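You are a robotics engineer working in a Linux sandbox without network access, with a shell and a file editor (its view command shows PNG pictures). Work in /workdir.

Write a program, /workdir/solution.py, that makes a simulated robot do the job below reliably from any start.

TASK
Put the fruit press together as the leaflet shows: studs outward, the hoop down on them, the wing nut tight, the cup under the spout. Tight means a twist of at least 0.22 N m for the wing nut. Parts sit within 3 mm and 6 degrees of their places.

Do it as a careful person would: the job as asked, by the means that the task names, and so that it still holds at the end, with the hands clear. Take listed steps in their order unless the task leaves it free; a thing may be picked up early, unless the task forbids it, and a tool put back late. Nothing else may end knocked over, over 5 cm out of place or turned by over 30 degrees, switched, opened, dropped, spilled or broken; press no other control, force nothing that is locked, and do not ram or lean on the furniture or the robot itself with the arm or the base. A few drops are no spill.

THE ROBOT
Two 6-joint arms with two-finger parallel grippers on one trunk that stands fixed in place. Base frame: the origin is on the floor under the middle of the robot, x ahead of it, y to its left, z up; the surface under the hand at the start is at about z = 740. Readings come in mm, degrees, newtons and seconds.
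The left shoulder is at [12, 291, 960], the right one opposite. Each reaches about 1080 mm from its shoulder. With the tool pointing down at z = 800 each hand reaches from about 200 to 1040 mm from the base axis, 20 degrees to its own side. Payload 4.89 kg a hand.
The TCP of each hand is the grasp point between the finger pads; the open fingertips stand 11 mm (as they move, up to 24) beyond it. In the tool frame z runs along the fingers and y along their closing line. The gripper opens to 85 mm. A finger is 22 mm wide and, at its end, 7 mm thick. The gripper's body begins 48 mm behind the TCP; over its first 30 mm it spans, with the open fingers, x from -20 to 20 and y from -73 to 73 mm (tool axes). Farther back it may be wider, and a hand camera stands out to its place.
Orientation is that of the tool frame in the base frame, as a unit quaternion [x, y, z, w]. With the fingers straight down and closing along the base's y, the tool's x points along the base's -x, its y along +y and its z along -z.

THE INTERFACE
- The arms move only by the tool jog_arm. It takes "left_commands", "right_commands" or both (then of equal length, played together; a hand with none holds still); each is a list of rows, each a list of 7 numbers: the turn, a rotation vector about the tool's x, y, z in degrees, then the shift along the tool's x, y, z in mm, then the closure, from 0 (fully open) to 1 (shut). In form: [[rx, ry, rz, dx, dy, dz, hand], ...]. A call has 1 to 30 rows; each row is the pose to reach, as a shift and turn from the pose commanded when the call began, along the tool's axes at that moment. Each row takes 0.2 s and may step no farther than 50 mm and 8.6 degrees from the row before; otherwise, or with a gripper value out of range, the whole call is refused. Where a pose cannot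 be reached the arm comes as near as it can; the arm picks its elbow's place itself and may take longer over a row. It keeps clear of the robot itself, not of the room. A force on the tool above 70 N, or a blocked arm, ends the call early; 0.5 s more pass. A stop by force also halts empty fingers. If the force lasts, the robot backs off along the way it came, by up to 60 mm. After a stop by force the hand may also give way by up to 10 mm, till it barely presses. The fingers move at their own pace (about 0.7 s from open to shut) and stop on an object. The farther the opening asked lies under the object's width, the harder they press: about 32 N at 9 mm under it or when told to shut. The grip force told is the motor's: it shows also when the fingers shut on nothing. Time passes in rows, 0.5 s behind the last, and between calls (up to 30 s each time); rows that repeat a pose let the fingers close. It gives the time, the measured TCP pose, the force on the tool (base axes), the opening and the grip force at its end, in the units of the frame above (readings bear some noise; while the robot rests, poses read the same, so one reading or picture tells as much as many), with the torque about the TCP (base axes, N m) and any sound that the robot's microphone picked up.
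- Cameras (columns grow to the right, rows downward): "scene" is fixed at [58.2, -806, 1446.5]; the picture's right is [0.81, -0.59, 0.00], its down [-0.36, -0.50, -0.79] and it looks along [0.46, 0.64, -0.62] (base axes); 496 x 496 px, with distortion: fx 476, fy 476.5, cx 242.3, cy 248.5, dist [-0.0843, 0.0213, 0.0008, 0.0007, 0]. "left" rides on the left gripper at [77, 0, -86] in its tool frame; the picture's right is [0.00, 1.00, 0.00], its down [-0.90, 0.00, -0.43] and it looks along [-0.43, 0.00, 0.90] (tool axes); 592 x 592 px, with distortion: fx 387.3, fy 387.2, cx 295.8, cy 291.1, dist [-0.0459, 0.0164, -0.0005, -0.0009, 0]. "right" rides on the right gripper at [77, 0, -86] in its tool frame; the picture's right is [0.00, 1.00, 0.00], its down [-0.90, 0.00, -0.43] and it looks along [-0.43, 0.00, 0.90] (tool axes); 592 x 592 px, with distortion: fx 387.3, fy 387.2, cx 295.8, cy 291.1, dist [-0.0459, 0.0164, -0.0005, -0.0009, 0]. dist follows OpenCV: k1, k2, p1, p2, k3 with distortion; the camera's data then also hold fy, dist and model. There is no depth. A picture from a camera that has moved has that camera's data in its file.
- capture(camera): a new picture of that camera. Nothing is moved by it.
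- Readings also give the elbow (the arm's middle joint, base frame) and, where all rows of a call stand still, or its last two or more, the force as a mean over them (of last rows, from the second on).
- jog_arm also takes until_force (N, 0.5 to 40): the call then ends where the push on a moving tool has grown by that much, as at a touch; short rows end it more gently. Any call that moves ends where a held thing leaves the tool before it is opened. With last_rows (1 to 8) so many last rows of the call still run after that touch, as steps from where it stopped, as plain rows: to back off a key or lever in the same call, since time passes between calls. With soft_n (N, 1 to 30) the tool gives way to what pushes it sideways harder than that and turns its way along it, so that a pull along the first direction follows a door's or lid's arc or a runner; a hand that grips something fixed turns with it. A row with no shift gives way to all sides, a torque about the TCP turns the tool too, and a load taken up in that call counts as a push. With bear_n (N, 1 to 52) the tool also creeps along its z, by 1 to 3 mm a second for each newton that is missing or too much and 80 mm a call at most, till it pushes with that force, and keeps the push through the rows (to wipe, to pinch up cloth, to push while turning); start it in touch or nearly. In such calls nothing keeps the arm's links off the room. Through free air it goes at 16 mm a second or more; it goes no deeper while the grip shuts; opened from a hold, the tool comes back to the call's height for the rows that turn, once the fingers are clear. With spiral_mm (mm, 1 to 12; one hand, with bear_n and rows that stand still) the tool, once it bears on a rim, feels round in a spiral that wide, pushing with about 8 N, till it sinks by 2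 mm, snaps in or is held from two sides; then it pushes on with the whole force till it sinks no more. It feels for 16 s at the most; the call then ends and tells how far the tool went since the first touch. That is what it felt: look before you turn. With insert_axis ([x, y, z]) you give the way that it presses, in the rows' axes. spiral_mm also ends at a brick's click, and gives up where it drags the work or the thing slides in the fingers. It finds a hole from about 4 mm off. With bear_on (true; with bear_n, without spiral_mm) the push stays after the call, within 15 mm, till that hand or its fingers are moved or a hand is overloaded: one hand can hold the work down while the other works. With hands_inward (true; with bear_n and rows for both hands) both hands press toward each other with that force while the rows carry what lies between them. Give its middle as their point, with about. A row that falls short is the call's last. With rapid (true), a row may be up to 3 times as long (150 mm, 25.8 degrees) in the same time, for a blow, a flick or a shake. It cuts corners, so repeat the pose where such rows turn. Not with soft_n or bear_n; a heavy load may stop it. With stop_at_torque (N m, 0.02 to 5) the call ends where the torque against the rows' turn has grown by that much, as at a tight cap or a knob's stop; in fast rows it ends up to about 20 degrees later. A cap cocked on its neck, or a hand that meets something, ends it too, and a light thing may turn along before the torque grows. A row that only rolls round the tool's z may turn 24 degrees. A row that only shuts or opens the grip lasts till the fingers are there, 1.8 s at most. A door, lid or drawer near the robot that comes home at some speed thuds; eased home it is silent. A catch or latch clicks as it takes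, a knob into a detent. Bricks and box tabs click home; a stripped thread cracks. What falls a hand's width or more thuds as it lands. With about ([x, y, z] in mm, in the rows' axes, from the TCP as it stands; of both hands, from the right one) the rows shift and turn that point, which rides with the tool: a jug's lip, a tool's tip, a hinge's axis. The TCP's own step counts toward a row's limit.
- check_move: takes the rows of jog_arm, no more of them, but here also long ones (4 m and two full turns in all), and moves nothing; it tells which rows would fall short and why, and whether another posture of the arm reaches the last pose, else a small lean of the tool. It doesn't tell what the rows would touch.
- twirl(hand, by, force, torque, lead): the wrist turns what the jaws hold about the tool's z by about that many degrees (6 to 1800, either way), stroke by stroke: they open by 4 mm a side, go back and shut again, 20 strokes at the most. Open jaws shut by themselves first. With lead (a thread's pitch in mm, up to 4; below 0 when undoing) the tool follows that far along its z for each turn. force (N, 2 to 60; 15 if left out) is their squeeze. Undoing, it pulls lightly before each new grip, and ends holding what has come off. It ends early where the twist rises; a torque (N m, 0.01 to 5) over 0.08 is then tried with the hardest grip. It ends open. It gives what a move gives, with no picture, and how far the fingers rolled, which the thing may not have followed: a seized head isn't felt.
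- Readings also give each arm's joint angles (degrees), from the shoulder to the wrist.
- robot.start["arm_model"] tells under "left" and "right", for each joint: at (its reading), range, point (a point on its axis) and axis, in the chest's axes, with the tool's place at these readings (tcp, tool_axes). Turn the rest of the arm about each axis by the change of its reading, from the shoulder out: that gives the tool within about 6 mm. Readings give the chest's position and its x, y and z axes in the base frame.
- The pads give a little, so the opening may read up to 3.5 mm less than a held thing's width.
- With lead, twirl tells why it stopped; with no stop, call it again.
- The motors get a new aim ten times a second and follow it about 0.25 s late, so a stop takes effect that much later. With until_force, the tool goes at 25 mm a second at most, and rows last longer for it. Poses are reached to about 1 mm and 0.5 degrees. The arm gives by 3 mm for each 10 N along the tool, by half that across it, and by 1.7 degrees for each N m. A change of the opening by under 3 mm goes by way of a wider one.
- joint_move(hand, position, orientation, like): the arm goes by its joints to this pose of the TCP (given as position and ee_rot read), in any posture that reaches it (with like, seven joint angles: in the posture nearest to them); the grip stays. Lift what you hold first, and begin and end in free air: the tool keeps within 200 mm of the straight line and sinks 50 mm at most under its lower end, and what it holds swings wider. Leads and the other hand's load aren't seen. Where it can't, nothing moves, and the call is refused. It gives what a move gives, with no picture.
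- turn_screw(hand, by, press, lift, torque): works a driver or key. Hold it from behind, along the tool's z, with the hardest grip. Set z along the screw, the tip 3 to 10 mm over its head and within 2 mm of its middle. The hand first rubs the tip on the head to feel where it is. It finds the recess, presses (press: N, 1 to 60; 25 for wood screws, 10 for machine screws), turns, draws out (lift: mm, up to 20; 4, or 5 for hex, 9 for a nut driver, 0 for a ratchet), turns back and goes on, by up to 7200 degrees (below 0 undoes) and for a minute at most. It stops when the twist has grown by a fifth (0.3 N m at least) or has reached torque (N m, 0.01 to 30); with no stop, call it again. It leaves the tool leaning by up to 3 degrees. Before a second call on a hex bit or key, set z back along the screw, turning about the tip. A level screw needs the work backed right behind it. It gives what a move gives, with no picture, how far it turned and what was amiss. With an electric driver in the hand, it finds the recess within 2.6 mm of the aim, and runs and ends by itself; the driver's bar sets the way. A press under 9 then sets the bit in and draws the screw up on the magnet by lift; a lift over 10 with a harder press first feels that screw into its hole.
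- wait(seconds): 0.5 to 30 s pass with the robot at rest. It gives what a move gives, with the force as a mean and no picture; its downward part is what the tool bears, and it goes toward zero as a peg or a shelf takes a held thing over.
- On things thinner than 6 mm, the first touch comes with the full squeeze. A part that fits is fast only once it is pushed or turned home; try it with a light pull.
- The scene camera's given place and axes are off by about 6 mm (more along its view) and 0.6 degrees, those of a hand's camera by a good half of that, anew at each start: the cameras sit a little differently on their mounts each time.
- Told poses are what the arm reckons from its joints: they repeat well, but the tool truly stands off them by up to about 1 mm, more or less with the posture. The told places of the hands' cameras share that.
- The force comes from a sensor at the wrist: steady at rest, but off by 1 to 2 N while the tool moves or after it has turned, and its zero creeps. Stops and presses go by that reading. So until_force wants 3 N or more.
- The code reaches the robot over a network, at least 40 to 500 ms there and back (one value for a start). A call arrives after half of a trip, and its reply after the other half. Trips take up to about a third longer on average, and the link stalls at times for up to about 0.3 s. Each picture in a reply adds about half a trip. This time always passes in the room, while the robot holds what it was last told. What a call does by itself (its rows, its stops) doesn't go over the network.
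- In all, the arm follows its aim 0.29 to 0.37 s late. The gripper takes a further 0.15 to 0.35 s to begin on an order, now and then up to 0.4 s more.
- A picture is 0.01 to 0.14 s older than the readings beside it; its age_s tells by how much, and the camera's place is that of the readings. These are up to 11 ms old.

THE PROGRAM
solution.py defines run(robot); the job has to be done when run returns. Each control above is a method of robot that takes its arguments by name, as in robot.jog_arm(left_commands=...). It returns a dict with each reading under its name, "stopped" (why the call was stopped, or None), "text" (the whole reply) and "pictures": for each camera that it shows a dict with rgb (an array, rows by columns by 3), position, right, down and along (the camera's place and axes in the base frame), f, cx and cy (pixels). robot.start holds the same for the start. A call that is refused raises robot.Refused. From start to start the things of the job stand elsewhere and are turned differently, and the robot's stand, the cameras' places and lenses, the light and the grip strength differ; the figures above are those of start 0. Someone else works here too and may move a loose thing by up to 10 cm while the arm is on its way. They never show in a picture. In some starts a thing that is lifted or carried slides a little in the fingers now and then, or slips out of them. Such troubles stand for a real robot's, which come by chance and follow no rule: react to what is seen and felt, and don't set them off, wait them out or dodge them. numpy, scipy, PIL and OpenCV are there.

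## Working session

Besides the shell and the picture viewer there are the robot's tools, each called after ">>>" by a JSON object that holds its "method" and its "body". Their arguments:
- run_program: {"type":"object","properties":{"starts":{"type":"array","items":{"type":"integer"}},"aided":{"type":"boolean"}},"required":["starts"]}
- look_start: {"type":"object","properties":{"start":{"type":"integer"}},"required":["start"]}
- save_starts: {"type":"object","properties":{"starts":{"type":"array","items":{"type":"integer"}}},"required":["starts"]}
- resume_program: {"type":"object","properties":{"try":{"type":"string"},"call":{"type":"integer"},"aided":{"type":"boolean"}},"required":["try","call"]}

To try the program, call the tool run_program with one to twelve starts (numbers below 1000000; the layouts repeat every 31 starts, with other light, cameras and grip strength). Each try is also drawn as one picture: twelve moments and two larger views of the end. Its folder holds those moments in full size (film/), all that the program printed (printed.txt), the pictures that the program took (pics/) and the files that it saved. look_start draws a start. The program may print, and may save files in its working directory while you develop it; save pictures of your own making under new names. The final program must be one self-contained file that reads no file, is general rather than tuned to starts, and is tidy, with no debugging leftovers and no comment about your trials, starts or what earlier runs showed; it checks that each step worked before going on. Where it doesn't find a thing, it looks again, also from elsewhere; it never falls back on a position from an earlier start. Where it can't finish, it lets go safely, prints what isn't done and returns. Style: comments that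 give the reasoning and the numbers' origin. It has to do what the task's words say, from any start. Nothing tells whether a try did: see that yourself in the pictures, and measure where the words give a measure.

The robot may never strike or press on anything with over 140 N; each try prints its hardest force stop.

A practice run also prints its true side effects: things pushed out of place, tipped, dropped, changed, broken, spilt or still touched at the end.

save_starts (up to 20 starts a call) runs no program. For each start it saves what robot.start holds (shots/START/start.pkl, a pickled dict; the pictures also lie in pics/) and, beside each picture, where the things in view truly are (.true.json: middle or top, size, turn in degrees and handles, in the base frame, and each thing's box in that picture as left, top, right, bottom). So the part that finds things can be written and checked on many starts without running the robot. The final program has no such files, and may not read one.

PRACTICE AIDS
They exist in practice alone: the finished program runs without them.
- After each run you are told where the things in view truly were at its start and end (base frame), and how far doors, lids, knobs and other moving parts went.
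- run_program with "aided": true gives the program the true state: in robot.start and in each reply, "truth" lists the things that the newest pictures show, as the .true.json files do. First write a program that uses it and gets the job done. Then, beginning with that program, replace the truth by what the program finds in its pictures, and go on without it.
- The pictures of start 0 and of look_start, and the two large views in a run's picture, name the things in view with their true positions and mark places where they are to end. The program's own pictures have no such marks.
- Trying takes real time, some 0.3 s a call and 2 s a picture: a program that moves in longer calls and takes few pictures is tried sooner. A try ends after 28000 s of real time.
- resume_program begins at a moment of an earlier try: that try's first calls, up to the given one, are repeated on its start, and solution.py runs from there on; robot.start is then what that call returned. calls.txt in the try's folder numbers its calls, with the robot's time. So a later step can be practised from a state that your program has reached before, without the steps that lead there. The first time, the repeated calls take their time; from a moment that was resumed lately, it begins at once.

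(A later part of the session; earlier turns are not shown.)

```bash
cd /workdir; ls -la . src dev tmp | head -120; wc -l src/*.py; cat src/a_geom.py
```

```text
.:
total 60
drwxr-xr-x 10 agent agent  4096 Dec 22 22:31 .
drwxr-xr-x 22 root  root   4096 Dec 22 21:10 ..
drwx------  3 agent agent  4096 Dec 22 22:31 .config
drwxr-xr-x  2 agent agent  4096 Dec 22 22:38 dev
drwxr-xr-x  2 agent agent  4096 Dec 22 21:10 pics
drwxr-xr-x 23 agent agent  4096 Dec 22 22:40 runs
drwxr-xr-x 41 agent agent  4096 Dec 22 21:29 shots
-rw-r--r--  1 agent agent 14025 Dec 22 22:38 solution.py
drwxr-xr-x  2 agent agent  4096 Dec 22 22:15 src
drwxr-xr-x  3 agent agent  4096 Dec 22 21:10 start0
drwxr-xr-x  2 agent agent  4096 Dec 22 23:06 tmp

dev:
total 64
drwxr-xr-x  2 agent agent 4096 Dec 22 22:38 .
drwxr-xr-x 10 agent agent 4096 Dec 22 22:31 ..
-rw-r--r--  1 agent agent 2400 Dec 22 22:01 arm0.py
-rw-r--r--  1 agent agent 1860 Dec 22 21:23 basic.py
-rw-r--r--  1 agent agent 6687 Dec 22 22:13 c_view_old.py
-rw-r--r--  1 agent agent  577 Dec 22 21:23 e1.py
-rw-r--r--  1 agent agent 2859 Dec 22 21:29 e2.py
-rw-r--r--  1 agent agent 2128 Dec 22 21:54 e3.py
-rw-r--r--  1 agent agent 1734 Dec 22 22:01 e4.py
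-rw-r--r--  1 agent agent  862 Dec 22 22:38 e5.py
-rw-r--r--  1 agent agent 1628 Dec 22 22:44 lib.py
-rw-r--r--  1 agent agent 6453 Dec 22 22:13 meas.py
-rw-r--r--  1 agent agent  789 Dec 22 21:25 mont.py
-rwxr-xr-x  1 agent agent  359 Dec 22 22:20 par.sh

src:
total 60
drwxr-xr-x  2 agent agent  4096 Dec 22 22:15 .
drwxr-xr-x 10 agent agent  4096 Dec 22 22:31 ..
-rw-r--r--  1 agent agent 10763 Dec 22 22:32 a_geom.py
-rw-r--r--  1 agent agent  6742 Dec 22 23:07 b_parts.py
-rw-r--r--  1 agent agent 13750 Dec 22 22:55 c_view.py
-rw-r--r--  1 agent agent 14332 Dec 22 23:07 d_find.py

tmp:
total 20308
drwxr-xr-x  2 agent agent    4096 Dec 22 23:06 .
drwxr-xr-x 10 agent agent    4096 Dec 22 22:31 ..
-rw-r--r--  1 agent agent 1470917 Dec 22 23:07 a.png
-rw-r--r--  1 agent agent 3703997 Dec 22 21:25 b.png
-rw-r--r--  1 agent agent     716 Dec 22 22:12 c1.py
-rw-r--r--  1 agent agent    1270 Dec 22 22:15 d1.py
-rw-r--r--  1 agent agent    2850 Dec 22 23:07 d2.py
-rw-r--r--  1 agent agent     758 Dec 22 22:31 d3.py
-rw-r--r--  1 agent agent     712 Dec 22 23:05 d4.py
-rw-r--r--  1 agent agent    1314 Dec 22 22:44 d5.py
-rw-r--r--  1 agent agent     753 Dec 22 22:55 d6.py
-rw-r--r--  1 agent agent     376 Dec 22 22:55 d7.py
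-rw-r--r--  1 agent agent     671 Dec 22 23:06 d8.py
-rw-r--r--  1 agent agent 4397678 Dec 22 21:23 m0.png
-rw-r--r--  1 agent agent 4426341 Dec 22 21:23 m1.png
-rw-r--r--  1 agent agent 4612641 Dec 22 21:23 m2.png
-rw-r--r--  1 agent agent 1948984 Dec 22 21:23 m3.png
-rw-r--r--  1 agent agent     491 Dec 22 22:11 mo.pkl
-rw-r--r--  1 agent agent     975 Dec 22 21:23 mont.py
-rw-r--r--  1 agent agent    1684 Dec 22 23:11 o1.txt
-rw-r--r--  1 agent agent    1616 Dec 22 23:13 o2.txt
-rw-r--r--  1 agent agent    1201 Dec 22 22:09 p1.py
-rw-r--r--  1 agent agent    1029 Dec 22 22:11 p2.py
-rw-r--r--  1 agent agent     658 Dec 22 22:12 p3.py
-rw-r--r--  1 agent agent     595 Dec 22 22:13 p4.py
-rw-r--r--  1 agent agent     244 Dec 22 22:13 p5.py
-rw-r--r--  1 agent agent    1283 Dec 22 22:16 p6.py
-rw-r--r--  1 agent agent     628 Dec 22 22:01 t.py
-rw-r--r--  1 agent agent    4356 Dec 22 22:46 world0.pkl
-rw-r--r--  1 agent agent    4356 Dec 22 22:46 world1.pkl
-rw-r--r--  1 agent agent    4356 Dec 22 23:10 world10.pkl
-rw-r--r--  1 agent agent    4356 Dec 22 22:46 world12.pkl
-rw-r--r--  1 agent agent    4356 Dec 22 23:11 world13.pkl
-rw-r--r--  1 agent agent    4356 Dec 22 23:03 world16.pkl
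-rw-r--r--  1 agent agent    4192 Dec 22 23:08 world19.pkl
-rw-r--r--  1 agent agent    4356 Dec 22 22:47 world2.pkl
-rw-r--r--  1 agent agent    4356 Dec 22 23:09 world24.pkl
-rw-r--r--  1 agent agent    4356 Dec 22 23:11 world26.pkl
-rw-r--r--  1 agent agent    4356 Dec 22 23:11 world27.pkl
-rw-r--r--  1 agent agent    4356 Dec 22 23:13 world28.pkl
-rw-r--r--  1 agent agent    4356 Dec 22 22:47 world3.pkl
-rw-r--r--  1 agent agent    4356 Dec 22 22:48 world6.pkl
-rw-r--r--  1 agent agent    4356 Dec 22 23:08 world7.pkl
-rw-r--r--  1 agent agent    4183 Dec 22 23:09 world8.pkl
  274 src/a_geom.py
  151 src/b_parts.py
  261 src/c_view.py
  269 src/d_find.py
  955 total
import functools
import itertools

import cv2
import numpy as np
from scipy.optimize import least_squares
from scipy.spatial.transform import Rotation

# Lengths are in mm, angles in degrees; a pose is a 4 x 4 matrix in the base frame.
TABLE = 740.0  # height of the table, from the robot's description
X, Y, Z = np.eye(3)
HANDS = ("left", "right")


class Trouble(Exception):
    """A step did not work out; the caller looks again and retries."""


# --------------------------------------------------------------------------
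# Poses
# --------------------------------------------------------------------------

def shift(x=0.0, y=0.0, z=0.0):
    pose = np.eye(4)
    pose[:3, 3] = x, y, z
    return pose


def turn(axis, degrees=1.0):
    """Rotation by the vector axis * degrees."""
    pose = np.eye(4)
    pose[:3, :3] = cv2.Rodrigues(np.radians(np.asarray(axis, float) * degrees))[0]
    return pose


def inverse(pose):
    out = np.eye(4)
    out[:3, :3] = pose[:3, :3].T
    out[:3, 3] = -pose[:3, :3].T @ pose[:3, 3]
    return out


def apply(pose, points):
    return np.asarray(points) @ pose[:3, :3].T + pose[:3, 3]


def unit(v):
    return v / np.maximum(np.linalg.norm(v, axis=-1, keepdims=True), 1e-9)


def norm(v):
    return np.linalg.norm(v, axis=-1)


def wrap(degrees, period=360.0):
    return (degrees + period / 2) % period - period / 2


def heading(v):
    return np.degrees(np.arctan2(v[1], v[0]))


def angle(a, b):
    return np.degrees(np.arccos(np.clip(unit(a) @ unit(b), -1, 1)))


def rotvec(pose):
    return Rotation.from_matrix(pose[:3, :3]).as_rotvec(degrees=True)


def gap(a, b):
    """Distance and angle between two poses."""
    cosine = (np.trace(a[:3, :3].T @ b[:3, :3]) - 1) / 2
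    return norm(a[:3, 3] - b[:3, 3]), np.degrees(np.arccos(np.clip(cosine, -1, 1)))


def swing(a, b):
    """The shortest rotation that takes direction a to direction b."""
    return turn(unit(np.cross(a, b)), angle(a, b))


def twist(step):
    """Small motion from six numbers: shift, then rotation vector."""
    return shift(*step[:3]) @ turn(step[3:])


def untwist(pose):
    return np.r_[pose[:3, 3], rotvec(pose)]


def upright(pose, height=TABLE):
    return shift(*pose[:2, 3], height) @ turn(Z, heading(pose[:, 0]))


def about(point, rotation):
    return shift(*point) @ rotation @ shift(*-np.asarray(point))


# --------------------------------------------------------------------------
# Shapes
# --------------------------------------------------------------------------

def circle(radius, sides=32, start=0.0, end=360.0):
    whole = end - start == 360.0
    a = np.radians(np.linspace(start, end, sides + (not whole), endpoint=not whole))
    return radius * np.c_[np.cos(a), np.sin(a)]


def rectangle(x0, x1, y0, y1):
    return np.array([[x0, y0], [x1, y0], [x1, y1], [x0, y1]], float)


def spread(length, spacing):
    """Evenly spread fractions of a length, about `spacing` apart."""
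    n = max(1, int(length / spacing + 0.77))
    return (np.arange(n)[:, None] + 0.5) / n


def scattered(points, count):
    """Indices of `count` points that lie far from each other."""
    chosen, distance = [0], norm(points - points[0])
    while len(chosen) < min(count, len(points)):
        chosen.append(distance.argmax())
        distance = np.minimum(distance, norm(points - points[chosen[-1]]))
    return np.array(chosen)


class Shape:
    """A rigid thing built of prisms, in three forms.

    Edge samples are matched to pictures, skin samples give its colour and
    its clearance from other things, and convex solids tell what it hides
    and what would run into it.
    """

    def __init__(self, spacing=4.0):
        self.spacing = spacing
        self._edges, self._skin, self._solids = [], [], []

    def _edge(self, a, b, side_a, side_b, smooth=False):
        """Sample the edge between two faces; seen from outside, side_a is on its left."""
        for t in spread(norm(b - a), self.spacing):
            self._edges.append(np.r_[a + t * (b - a), unit(b - a), side_a, side_b, smooth])

    def prism(self, outline, z0, z1, frame=np.eye(4), top=None, edges=True, solid=True):
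        """Extrude an anticlockwise outline; a clockwise one draws a hole."""
        top = outline if top is None else top
        low = apply(frame, np.c_[outline, np.full(len(outline), z0)])
        high = apply(frame, np.c_[top, np.full(len(top), z1)])
        low_next, high_next = np.roll(low, -1, 0), np.roll(high, -1, 0)
        up = frame[:3, 2]
        sides = unit(np.cross(low_next - low, high - low))
        for i, side in enumerate(sides):
            if edges:
                self._edge(high[i], high_next[i], up, side)
                self._edge(low[i], low_next[i], side, -up)
                # The facets of a round wall show an edge only at its outline.
                self._edge(low[i], high[i], sides[i - 1], side, sides[i - 1] @ side > 0.85)
            if solid:
                for t in spread(norm(low_next[i] - low[i]), 2 * self.spacing):
                    a, b = low[i] + t * (low_next[i] - low[i]), high[i] + t * (high_next[i] - high[i])
                    self._skin += [np.r_[p, side] for p in a + spread(z1 - z0, 2 * self.spacing) * (b - a)]
        if solid:
            normals = np.vstack([sides, up, -up])
            offsets = np.sum(normals * np.vstack([low, high[0], low[0]]), 1)
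            corners = np.vstack([low, high])
            centre = (corners.min(0) + corners.max(0)) / 2
            self._solids.append((np.c_[normals, -offsets], np.r_[centre, norm(corners - centre).max()], corners))
            for face, z, normal in ((top, z1, up), (outline, z0, -up)):
                corner, size = np.min(face, 0), np.ptp(face, axis=0)
                xs, ys = (corner[k] + size[k] * spread(size[k], 2 * self.spacing)[:, 0] for k in (0, 1))
                grid = apply(frame, [(x, y, z) for x in xs for y in ys])
                inside = np.all(grid @ sides.T < offsets[:-2] - 0.5, 1)
                self._skin += [np.r_[p, normal] for p in grid[inside]]
        return self

    def box(self, x0, x1, y0, y1, z0, z1, frame=np.eye(4), **options):
        return self.prism(rectangle(x0, x1, y0, y1), z0, z1, frame, **options)

    def wall(self, outer, inner, z0, z1, frame=np.eye(4), flare=1.0):
        """A closed wall between two outlines with as many corners each."""
        self.prism(outer, z0, z1, frame, outer * flare, solid=False)
        self.prism(inner[::-1], z0, z1, frame, inner[::-1] * flare, solid=False)
        for i in range(len(outer)):
            piece = np.array([outer[i - 1], outer[i], inner[i], inner[i - 1]])
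            self.prism(piece, z0, z1, frame, piece * flare, edges=False)
        return self

    def finish(self):
        self.planes = [planes for planes, _, _ in self._solids]
        self.balls = np.array([ball for _, ball, _ in self._solids])
        self.hulls = [corners for _, _, corners in self._solids]
        self.corners = np.vstack(self.hulls)
        self.centre = (self.corners.min(0) + self.corners.max(0)) / 2
        self.radius = norm(self.corners - self.centre).max()
        edges = np.array(self._edges).reshape(-1, 13)
        edges = edges[self.distance(edges[:, :3], 1.0) > -0.3]
        self.points, self.tangents = edges[:, 0:3], edges[:, 3:6]
        self.side_a, self.side_b, self.smooth = edges[:, 6:9], edges[:, 9:12], edges[:, 12] > 0
        self.ridge = np.zeros(len(edges), bool)  # edges whose top face is the brighter side
        skin = np.array(self._skin)
        skin = skin[self.distance(skin[:, :3] + 0.5 * skin[:, 3:], 1.0) > 0]
        self.skin, self.skin_normals = skin[:, :3], skin[:, 3:]
        cloud = np.vstack([self.corners, self.points[~self.smooth], self.skin])
        cloud = cloud[np.unique(np.round(cloud / self.spacing), axis=0, return_index=True)[1]]
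        self.cloud = np.vstack([cloud, [hull.mean(0) for hull in self.hulls]])
        return self

    def distance(self, points, limit):
        """How far points are from the shape (never too much), up to `limit`."""
        out = np.full(len(points), float(limit))
        close = np.flatnonzero(norm(points - self.centre) < self.radius + limit)
        if len(close):
            points = points[close]
            near = norm(points[:, None] - self.balls[:, :3]) < self.balls[:, 3] + limit
            for k in np.flatnonzero(near.any(0)):
                planes, which = self.planes[k], close[near[:, k]]
                outside = (points[near[:, k]] @ planes[:, :3].T + planes[:, 3]).max(1)
                out[which] = np.minimum(out[which], outside)
        return out

    def hides(self, eye, points, grow):
        """Which points the shape, grown by `grow`, hides from the eye."""
        hidden = np.zeros(len(points), bool)
        rays = points - eye
        to_balls = self.balls[:, :3] - eye
        miss = norm(to_balls) ** 2 - (unit(rays) @ to_balls.T) ** 2
        near = miss < (self.balls[:, 3] + 2 * abs(grow)) ** 2
        for k in np.flatnonzero(near.any(0)):
            which = np.flatnonzero(near[:, k] & ~hidden)
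            planes = self.planes[k]
            rate = rays[which] @ planes[:, :3].T + 1e-9
            cross = -(planes[:, :3] @ eye + planes[:, 3] - grow) / rate
            enter = np.where(rate < 0, cross, 0).max(1)
            leave = np.where(rate > 0, cross, 1).min(1)
            hidden[which] = (enter > 0) & (enter < leave)
        return hidden

    def facing(self, eye):
        """Edge samples that face the eye, and the side (+1 left, -1 right, 0 both) the shape is on."""
        look = unit(eye - self.points)
        a, b = np.sum(look * self.side_a, 1), np.sum(look * self.side_b, 1)
        outline = (a > 0) != (b > 0)
        # A crease beside a face seen edge-on merges with the outline next to it.
        crease = (np.minimum(a, b) > 0.12) & ~self.smooth
        return outline | crease, outline * np.sign(a)


class Body:
    """A shape at a pose."""

    def __init__(self, shape, pose, colour=None):
        self.shape, self.pose, self.colour = shape, pose, colour

    @property
    def centre(self):
        return apply(self.pose, self.shape.centre)

    @property
    def cloud(self):
        return apply(self.pose, self.shape.cloud)

    @property
    def bottom(self):
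        return apply(self.pose, self.shape.corners)[:, 2].min()

    def distance(self, points, limit):
        return self.shape.distance(apply(inverse(self.pose), points), limit)

    def overlap(self, other):
        """How deep two bodies run into each other."""
        if norm(self.centre - other.centre) > self.shape.radius + other.shape.radius:
            return 0.0
        return -min(self.distance(other.cloud, 0).min(), other.distance(self.cloud, 0).min())
```

```bash
cd /workdir; cat src/b_parts.py
```

```text
# --------------------------------------------------------------------------
# The kit. Sizes were measured in close-up pictures. The press's frame has its
# origin on the table under the spindle and its x toward the spout; a part's
# frame has its origin under it and its z up as the part sits in the press.
# --------------------------------------------------------------------------

BASE_TOP, TRAY_FLOOR, SOCKET_TOP, SPINDLE_TOP = 16.0, 64.0, 82.0, 170.0
SOCKETS = [turn(Z, 36 * k) @ shift(0, 80, TRAY_FLOOR) for k in range(10)]
CUP_SEAT = shift(152.5, 0, BASE_TOP)
STUD = np.array([0, 8.0, 63.2])
SIDEWAYS = turn(Z, 90) @ turn(X, 90)  # extrudes a y-z profile along x


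def press_shape():
    shape = Shape(5).box(-117.5, 189.5, -115.5, 115.5, 0, BASE_TOP - 0.7)
    shape.wall(circle(109.7, 48), circle(105.6, 48), 61, 76.2)
    shape.prism(circle(106, 24), 60, TRAY_FLOOR, edges=False)
    for socket in SOCKETS:
        shape.wall(rectangle(-19.5, 19.5, -8.5, 8.5), rectangle(-16.4, 16.4, -5.4, 5.4),
                   0, SOCKET_TOP - TRAY_FLOOR, socket)
    shape.box(-65.4, 65.4, -6, 6, TRAY_FLOOR, 72).prism(circle(6, 16), 72, SPINDLE_TOP - 2.5)
    shape.wall(circle(30, 24), circle(26, 24), -0.7, 3.8, CUP_SEAT)
    shape.box(109, 135, 10, 13, 61, 73.6).box(109, 135, -13, -10, 61, 73.6)
    shape.box(109, 135, -10, 10, 60, TRAY_FLOOR, edges=False).finish()
    # The two edges of a thin wall are told apart by its lit top.
    height, radius = shape.points[:, 2], norm(shape.points[:, :2])
    shape.ridge = (shape.side_a[:, 2] > 0.9) & (height > 17) & (height < 100) & (abs(radius - 109.7) > 1)
    return shape


def rack_shape():
    shape = Shape(6).box(-124.5, 124.5, -45.5, 45.5, 0, 9.6)
    for y in (-35.3, -16, 16, 35.3):
        shape.box(-124.5, 124.5, y - 2.4, y + 2.4, 9.6, 25.6)
    return shape.finish()


def leaflet_shape():
    shape = Shape(10).box(0, 304, -212, 212, -3, 0, shift(z=2) @ turn(Y, -60))
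    return shape.box(4, 188, -212, 212, 0, 2, edges=False).finish()


def board_shape():
    shape = Shape(3).prism(circle(68.8, 24, 5.8, 174.2), 0, 13.8)
    for x0, x1 in ((-51.8, -41.2), (-14.7, 14.7), (41.2, 51.8)):
        shape.box(x0, x1, 22.3, 37.4, 13.8, 27.7)
    return shape.finish()


def notched_shape():
    half = [(54, 0), (54, 34), (41.2, 34), (41.2, 26), (14.8, 26), (14.8, 34)]
    profile = np.array(half + [(-y, z) for y, z in reversed(half)])
    shape = Shape(3).prism(profile, -12, 12, SIDEWAYS, solid=False)
    for y0, y1, top in ((-54, 54, 26), (-54, -41.2, 34), (-14.8, 14.8, 34), (41.2, 54, 34)):
        shape.box(-12, 12, y0, y1, 0, top, edges=False)
    return shape.finish()


def plain_shape():
    return Shape(3).box(-12, 12, -54, 54, 0, 34).finish()


def plate_shape():
    return Shape(3).wall(circle(40), circle(6.7), 0, 6).wall(circle(16, 24), circle(6.7, 24), 6, 18).finish()


def stave_shape():
    profile = np.array([(-4.9, 0), (4.9, 0), (4.9, 90), (0.9, 98), (-4.9, 98)])
    shape = Shape(2.5).prism(profile, -15.7, 15.7, SIDEWAYS)
    return shape.prism(circle(3, 12), -3.1, 3.2, shift(*STUD) @ turn(X, -90)).finish()


def hoop_shape():
    return Shape(5).wall(circle(90.6, 48), circle(87.6, 48), 0, 16.2).finish()


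def nut_shape():
    shape = Shape(2).wall(circle(12.3, 24), circle(6.4, 24), 0, 20.6)
    wing = np.array([(11, 5.4), (28.7, 13), (28.7, 26.5), (27, 30), (21, 30), (11, 20.6)])
    for side in (0, 180):
        shape.prism(wing, -2.8, 2.8, turn(Z, side) @ turn(X, 90))
    return shape.finish()


def cup_shape():
    shape = Shape(3).wall(circle(24.2), circle(22.4), 3, 33.4, flare=1.16)
    return shape.prism(circle(22.4, 16), 0, 3, edges=False).finish()


def fingertip(width):
    """How far the tips stand beyond the TCP; the fingers swing out as they close."""
    return np.interp(width, (0, 21, 42, 59, 85), (24, 24.3, 22.3, 19.3, 11))


@functools.lru_cache(None)
def hand_shape(width, inner=None):
    """The hand in its tool frame; with `inner`, all it sweeps while closing to that width."""
    half, tip = width / 2, fingertip(width)
    near, far = (half, tip) if inner is None else (inner / 2, max(tip, fingertip(inner)))
    knuckle = np.array([(-6, -95), (76, -95), (max(66, half + 33), -35), (half + 31, tip - 44),
                        (half + 12, tip - 37), (half - 1, tip - 37)])
    shape = Shape(20)
    for side in (np.eye(4), turn(Z, 180)):
        shape.box(-11, 11, near, half + 7.5, tip - 38, far, side)
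        shape.box(-11, 11, half, half + 12.5, tip - 38, tip - 6, side)
        shape.prism(knuckle, -19.5, 19.5, side @ SIDEWAYS)
    shape.box(-22, 22, -38, 38, -80, -48).prism(circle(39, 12), -100, -75).prism(circle(42, 12), -290, -100)
    return shape.box(36, 98, -18, 18, -130, -80).box(-60, -36, -25, 25, -124, -81).finish()


class Kind:
    """What all things of one sort share.

    `fold` is their symmetry about z (0: round), `flips` lead to poses that
    look nearly the same, and `tumbles` are the attitudes of a fallen one, as
    sets of tilts of its z and spins about it, the likelier set first.
    """

    def __init__(self, name, shape, colour, fold, count=1, tumbles=()):
        self.name, self.shape, self.colour, self.fold, self.count = name, shape, colour, fold, count
        self.tumbles = tumbles
        # A few samples are enough for searching.
        sharp = np.flatnonzero(~shape.smooth)
        self.edges = sharp[scattered(np.c_[shape.points / np.ptp(shape.points, axis=0) ** 0.7, abs(shape.tangents)][sharp], 60)]
        self.skin = (shape.skin - 2.5 * shape.skin_normals)[scattered(shape.skin, 24)]


PLANK = Shape(20).box(-15.7, 15.7, -4.9, 4.9, 0, 94).finish()  # a stave without its stud
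STAVE_FLIPS = [np.eye(4)] + [about(49 * Z, turn(axis, 180)) for axis in (X, Y, Z)]
PRESS = Kind("press", press_shape(), None, 1)
RACK = Kind("rack", rack_shape(), "wood", 2)
LEAFLET = Kind("leaflet", leaflet_shape(), None, 1)
BOARD = Kind("half-round board", board_shape(), "wood", 1, 2)
NOTCHED = Kind("notched block", notched_shape(), "wood", 2, 2)
PLAIN = Kind("plain block", plain_shape(), "wood", 2, 2)
PLATE = Kind("pressure plate", plate_shape(), None, 0)
STAVE = Kind("stave", stave_shape(), "wood", 1, 10,
             tumbles=[((90, 82, 74), (0, 30, 60, 90, -60, -30)), ((64, 53, 42, 31, 20, 10), (0, 45, 90, -45))])
HOOP = Kind("hoop", hoop_shape(), None, 0)
NUT = Kind("wing nut", nut_shape(), "wood", 2)
CUP = Kind("cup", cup_shape(), None, 0)


class Thing(Body):
    """One thing on the table."""

    def __init__(self, kind, pose):
        super().__init__(kind.shape, pose, kind.colour)
        self.kind = kind
        self.support = 0.0  # how well the pictures confirm the pose
        self.lead = 0.0  # and by how much better than its look-alikes
```

```bash
cd /workdir; cat src/c_view.py
```

```text
# --------------------------------------------------------------------------
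# Pictures, and fitting shapes to them
# --------------------------------------------------------------------------

def ramp(value, low, high):
    return np.clip((value - low) / (high - low), 0, 1)


def lookup(image, pixels):
    """The image's values at the nearest pixels; its border stands for all outside."""
    columns = np.clip(pixels[..., 0] + 0.5, 0, image.shape[1] - 1).astype(int)
    rows = np.clip(pixels[..., 1] + 0.5, 0, image.shape[0] - 1).astype(int)
    return image[rows, columns]


class Camera:
    """What is learned about one camera: how it truly sits, and its colour cast."""

    play = (3, 3, 5, 0.3, 0.3, 0.3)  # how far it may sit off, from the robot's description

    def __init__(self):
        self.correction = np.eye(4)
        self.casts = []


class View:
    """One picture, freed of lens distortion, and the hand that hides a part of it."""

    play = (0.5, 0.5, 0.5, 0.06, 0.06, 0.06)  # how far the arm may stand off what it tells

    def __init__(self, picture, camera, hand=None):
        self.correction = np.eye(4)
        self.camera, self.hand = camera, [hand] if hand else []
        self.told = shift(*picture["position"])
        axes = np.array([picture[k] for k in ("right", "down", "along")], float).T
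        self.told[:3, :3] = Rotation.from_matrix(axes).as_matrix()
        self.lens = np.array([[picture["f"], 0, picture["cx"]],
                              [0, picture.get("fy", picture["f"]), picture["cy"]], [0, 0, 1]])
        raw = np.asarray(picture["rgb"], np.float32)
        maps = cv2.initUndistortRectifyMap(self.lens, np.array(picture.get("dist", [0] * 5), float),
                                           None, self.lens, raw.shape[1::-1], cv2.CV_32FC1)
        flat = cv2.remap(raw, *maps, cv2.INTER_CUBIC, borderMode=cv2.BORDER_REPLICATE)
        self.image = np.clip(cv2.GaussianBlur(flat, (0, 0), 0.7), 0, 255)
        self._likeness = {}
        # The table is grey and nearly all else is warmer, so the cooler pixels give the cast.
        logs = np.log(cv2.resize(self.image, (64, 64), interpolation=cv2.INTER_AREA).reshape(-1, 3) + 8)
        logs = logs[(logs.min(1) > np.log(70)) & (logs.max(1) < np.log(245))]
        logs = logs[abs(logs[:, 0] - logs[:, 2] - 0.1) < 0.25]
        if len(logs) > 200 or not camera.casts:
            camera.casts.append(np.percentile(np.vstack([logs[:, :1] - logs, [0, 0, 0]]), 35, axis=0))

    @property
    def pose(self):
        return self.told @ self.camera.correction @ self.correction

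    @property
    def eye(self):
        return self.pose[:3, 3]

    @property
    def matrix(self):
        return self.lens @ inverse(self.pose)[:3]

    def project(self, points):
        """Pixels and depths of base-frame points."""
        rays = apply(self.matrix, points)
        return rays[..., :2] / np.maximum(rays[..., 2:], 1e-3), rays[..., 2]

    def likeness(self, colour):
        """For each pixel, from 0 to 1, whether it can be of that colour."""
        if colour not in self._likeness:
            smooth = cv2.GaussianBlur(self.image, (0, 0), 0.8)
            logs = np.log(smooth + 8)
            _, red, warm = np.moveaxis(logs[..., :1] - logs - np.median(self.camera.casts, axis=0), 2, 0)
            if colour == "wood":  # brass too, and whatever glare has bleached
                like = ramp(warm, 0.14, 0.28) * ramp(red - 0.68 * warm, 0.1, 0)
                like = np.maximum(like, ramp(smooth[..., 1], 225, 245))
            elif colour == "red":
                like = ramp(red - 0.62 * warm, 0.08, 0.16)
            else:
                like = ramp(abs(warm), 0.2, 0.12) * ramp(smooth[..., 1], 25, 45)
            self._likeness[colour] = like.astype(np.float32)
        return self._likeness[colour]

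    def grain(self):
        """Direction of the nearest edge at each pixel, as a vector at twice its angle."""
        logs = np.log(self.image + 25)
        dx, dy = (cv2.Sobel(logs, -1, i, 1 - i) / 8 for i in (1, 0))
        xx, yy, xy = (cv2.GaussianBlur((a * b).sum(2), (0, 0), 1.3) for a, b in ((dx, dx), (dy, dy), (dx, dy)))
        return np.dstack([xx - yy, 2 * xy]) / (xx + yy + 0.03 ** 2)[..., None]

    def cover(self, bodies):
        """For each pixel, the depth beyond which the hand or the bodies hide everything."""
        depth = np.full(self.image.shape[:2], 5000.0, np.float32)
        patches = [self.project(apply(body.pose, hull)) for body in self.hand + bodies for hull in body.shape.hulls]
        for pixels, depths in sorted(patches, key=lambda patch: -patch[1].max()):
            if depths.min() > 1:
                cv2.fillConvexPoly(depth, cv2.convexHull(np.round(pixels).astype(np.int32)), depths.max())
        depth[:2] = depth[-2:] = depth[:, :2] = depth[:, -2:] = 0
        return depth

    def shows(self, points, bodies=()):
        """Which points are in the picture, hidden neither by the hand nor by the bodies."""
        pixels, depths = self.project(points)
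        free = (depths > 20) & np.all((pixels > 5) & (pixels < np.array(self.image.shape[1::-1]) - 6), 1)
        eye = self.eye
        rays = unit(points - eye)
        for body, margin in [(b, 1.0) for b in self.hand] + [(b, 0.5) for b in bodies]:
            to_body = body.centre - eye
            if free.any() and np.min(to_body @ to_body - (rays @ to_body) ** 2) < (body.shape.radius + 3) ** 2:
                back = inverse(body.pose)
                free[free] = ~body.shape.hides(apply(back, eye), apply(back, points[free]), margin)
        return free


class Match:
    """A body's edges in one picture, each sample with the steps in colour found across it."""

    def __init__(self, view, body, others, reach):
        self.view, self.body = view, body
        shape = body.shape
        eye = apply(inverse(body.pose), view.eye)
        facing, inward = shape.facing(eye)
        which = np.flatnonzero(facing)
        which = which[view.shows(apply(body.pose, shape.points[which]), [b for b in others if b is not body])]
        self.which = which = which[~shape.hides(eye, shape.points[which], -0.15)]
        if len(which) == 0:
            return
        self.pixels = view.project(self.points())[0]
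        along = view.project(apply(body.pose, shape.points[which] + shape.tangents[which]))[0] - self.pixels
        # An edge that points at the camera is short in the picture and counts less.
        self.lengths = np.minimum(norm(along) * shape.spacing / 2.5, 1)
        along = unit(along)
        self.across = along[:, ::-1] * [1, -1]
        steps = np.arange(-reach - 1, reach + 1.01, 0.5)
        line = self.pixels[:, None] + steps[:, None] * self.across[:, None]
        strips = [cv2.remap(view.image, (line + k * along[:, None]).astype(np.float32), None,
                            cv2.INTER_CUBIC, borderMode=cv2.BORDER_REPLICATE) for k in (-1.5, 0, 1.5)]
        profile = sum(strips) / 3
        change = profile[:, 2:] - profile[:, :-2]
        slope = norm(change)
        before, here, after = slope[:, :-2], slope[:, 1:-1], slope[:, 2:]
        # A step that runs some other way changes along the edge as well.
        skew = norm(strips[2] - strips[0])[:, 2:-2] / 2
        contrast = np.maximum(here - skew, 0) / (norm(profile[:, 2:-2]) + 40)
        strength = ((here > before) & (here >= after)) * contrast ** 2 / (contrast ** 2 + 0.025 ** 2)
        strength *= ~shape.ridge[which, None] | (change[:, 1:-1].sum(2) > 0)
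        if body.colour:
            inside = line[:, 2:-2] + 1.5 * (inward[which, None] * self.across)[:, None]
            strength *= 0.25 + 0.75 * lookup(view.likeness(body.colour), inside)
        offset = steps[2:-2] + np.clip(0.25 * (before - after) / np.minimum(before - 2 * here + after, -1e-6), -1, 1)
        self.profile = cv2.GaussianBlur(cv2.dilate(strength, np.ones((1, 3))), (7, 1), 1.2) * self.lengths[:, None]
        best = np.argsort(-strength, 1)[:, :5]
        self.offsets, self.strengths = np.take_along_axis(offset, best, 1), np.take_along_axis(strength, best, 1)

    def points(self):
        return apply(self.body.pose, self.body.shape.points[self.which])

    def residuals(self, width):
        """Pixels from each sample to its likeliest step, and that step's weight."""
        moved = np.sum((self.view.project(self.points())[0] - self.pixels) * self.across, 1)
        left = self.offsets - moved[:, None]
        weights = self.strengths * np.exp(-0.5 * (left / width) ** 2)
        best = np.arange(len(left)), weights.argmax(1)
        return left[best], weights[best] * self.lengths

    def slopes(self, frame):
        """Pixels by which the samples move for a small twist of `frame`."""
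        matrix, points = self.view.matrix, self.points()
        pixels, depths = self.view.project(points)
        pull = np.c_[self.across, -np.sum(self.across * pixels, 1)] / depths[:, None] @ matrix[:, :3] @ frame[:3, :3]
        return np.c_[pull, np.radians(np.cross(apply(inverse(frame), points), pull))]


def matches(body, views, others, reach):
    return [m for m in (Match(view, body, others, reach) for view in views) if len(m.which)]


# How far a pose may be off before it is fitted: shifts along, then turns about x, y and z.
STANDING = (8, 8, 0.02, 0.01, 0.01, 10)
ANYHOW = (8, 8, 8, 10, 10, 10)
EDGE_NOISE = 1.5  # pixels; more than a sample's own, since neighbours err together
DICE = np.random.default_rng(0).normal(size=(600, 6)) * np.linspace(0, 1, 600)[:, None] ** 0.3


def hunt(found, frame, play, reach):
    """The small motion that puts most samples on steps, by trial: descent gets caught on parallel edges."""
    slopes = np.vstack([match.slopes(frame) for match in found])
    every = len(slopes) // 500 + 1
    slopes, profile = slopes[::every], np.vstack([match.profile for match in found])[::every]
    rows, middle = np.arange(len(slopes)), profile.shape[1] // 2
    best = np.zeros((6, 6))
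    for pixels in (reach / 3, reach / 5, reach / 9, reach / 16):
        scatter = np.linalg.inv(slopes.T @ slopes / len(slopes) / pixels ** 2 + np.diag(1 / np.square(play)))
        steps = np.tile(best, (len(DICE) // 6, 1)) + DICE @ np.linalg.cholesky(scatter).T
        steps = np.vstack([best, steps])
        columns = np.clip(2 * steps @ slopes.T + middle + 0.5, 0, 2 * middle).astype(int)
        best = steps[np.argsort(norm(steps / play) ** 2 - profile[rows, columns].sum(1))[:6]]
    return best[0]


def fit(bodies, views, others, play, reaches, frame=None, adjust=()):
    """Move the bodies, and the cameras and views in `adjust`, till the edges match the pictures.

    `play` is in the axes of `frame`, or of the base at each body's centre.
    `reaches` tell, round by round, within how many pixels edges are sought.
    """
    frames = [shift(*body.centre) if frame is None else frame for body in bodies]
    starts = [body.pose for body in bodies]
    stiffness = (EDGE_NOISE / np.ravel([play] * len(bodies) + [each.play for each in adjust])) ** 2
    state = np.array([np.zeros(6)] * len(bodies) + [untwist(each.correction) for each in adjust])

    def update():
        for body, axes, start, step in zip(bodies, frames, starts, state):
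            body.pose = axes @ twist(step) @ inverse(axes) @ start
        for each, step in zip(adjust, state[len(bodies):]):
            each.correction = twist(step)

    for reach in reaches:
        found = [(i, m) for i, body in enumerate(bodies) for m in matches(body, views, others, reach)]
        if reach > 4 and len(state) == 1 and found:
            state += hunt([match for _, match in found], frames[0], play, reach)
            update()
            reach = 4
        for width in (reach / 2, reach / 3, reach / 4):
            normal, right = np.diag(stiffness), -stiffness * state.ravel()
            for i, match in found:
                left, weight = match.residuals(width)
                owners = [len(bodies) + k for k, each in enumerate(adjust) if each in (match.view, match.view.camera)]
                slopes = np.hstack([match.slopes(frames[i])] + [-match.slopes(match.view.pose) for _ in owners])
                where = np.ravel([6 * k + np.arange(6) for k in [i] + owners])
                normal[np.ix_(where, where)] += slopes.T @ (slopes * weight[:, None])
                right[where] += slopes.T @ (weight * left)
            state += np.linalg.solve(normal, right).reshape(-1, 6)
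            update()


def support(body, views, others):
    """The share of the body's visible edges that the pictures confirm."""
    found = matches(body, views, others, 3)
    return sum(m.residuals(1.2)[1].sum() for m in found) / (sum(m.lengths.sum() for m in found) + 5)


def stud_evidence(stave, view, others):
    """From -1 to 1: whether the picture shows a stud where this pose has it.

    The grain runs along a stave, so only the stud differs from what lies
    11 mm above and below it; and brass is yellower than the wood.
    """
    spots = STUD + 1.7 * np.array(list(itertools.product((-1, 0, 1), repeat=3)))
    seen = view.shows(apply(stave.pose, spots), [b for b in others if b is not stave] + [Body(PLANK, stave.pose)])
    if seen.mean() < 0.45:
        return 0.0
    logs = np.log([lookup(view.image, view.project(apply(stave.pose, spots[seen] + k * Z))[0]) + 10
                   for k in (0, -11, 11)])
    warm = lookup(view.likeness("wood"), view.project(apply(stave.pose, spots[seen]))[0])
    contrast = np.mean(norm(logs[0] - logs[1:]).min(0) * warm)
    yellow = logs @ [-1, 2, -1]
    yellower = (yellow[0] - yellow[1:]).min(0).mean()
    return min(1, ramp(contrast, 0.12, 0.45) + ramp(yellower, 0, 0.05) + ramp(yellow[0].mean(), 0.15, 0.28) - 1)
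```

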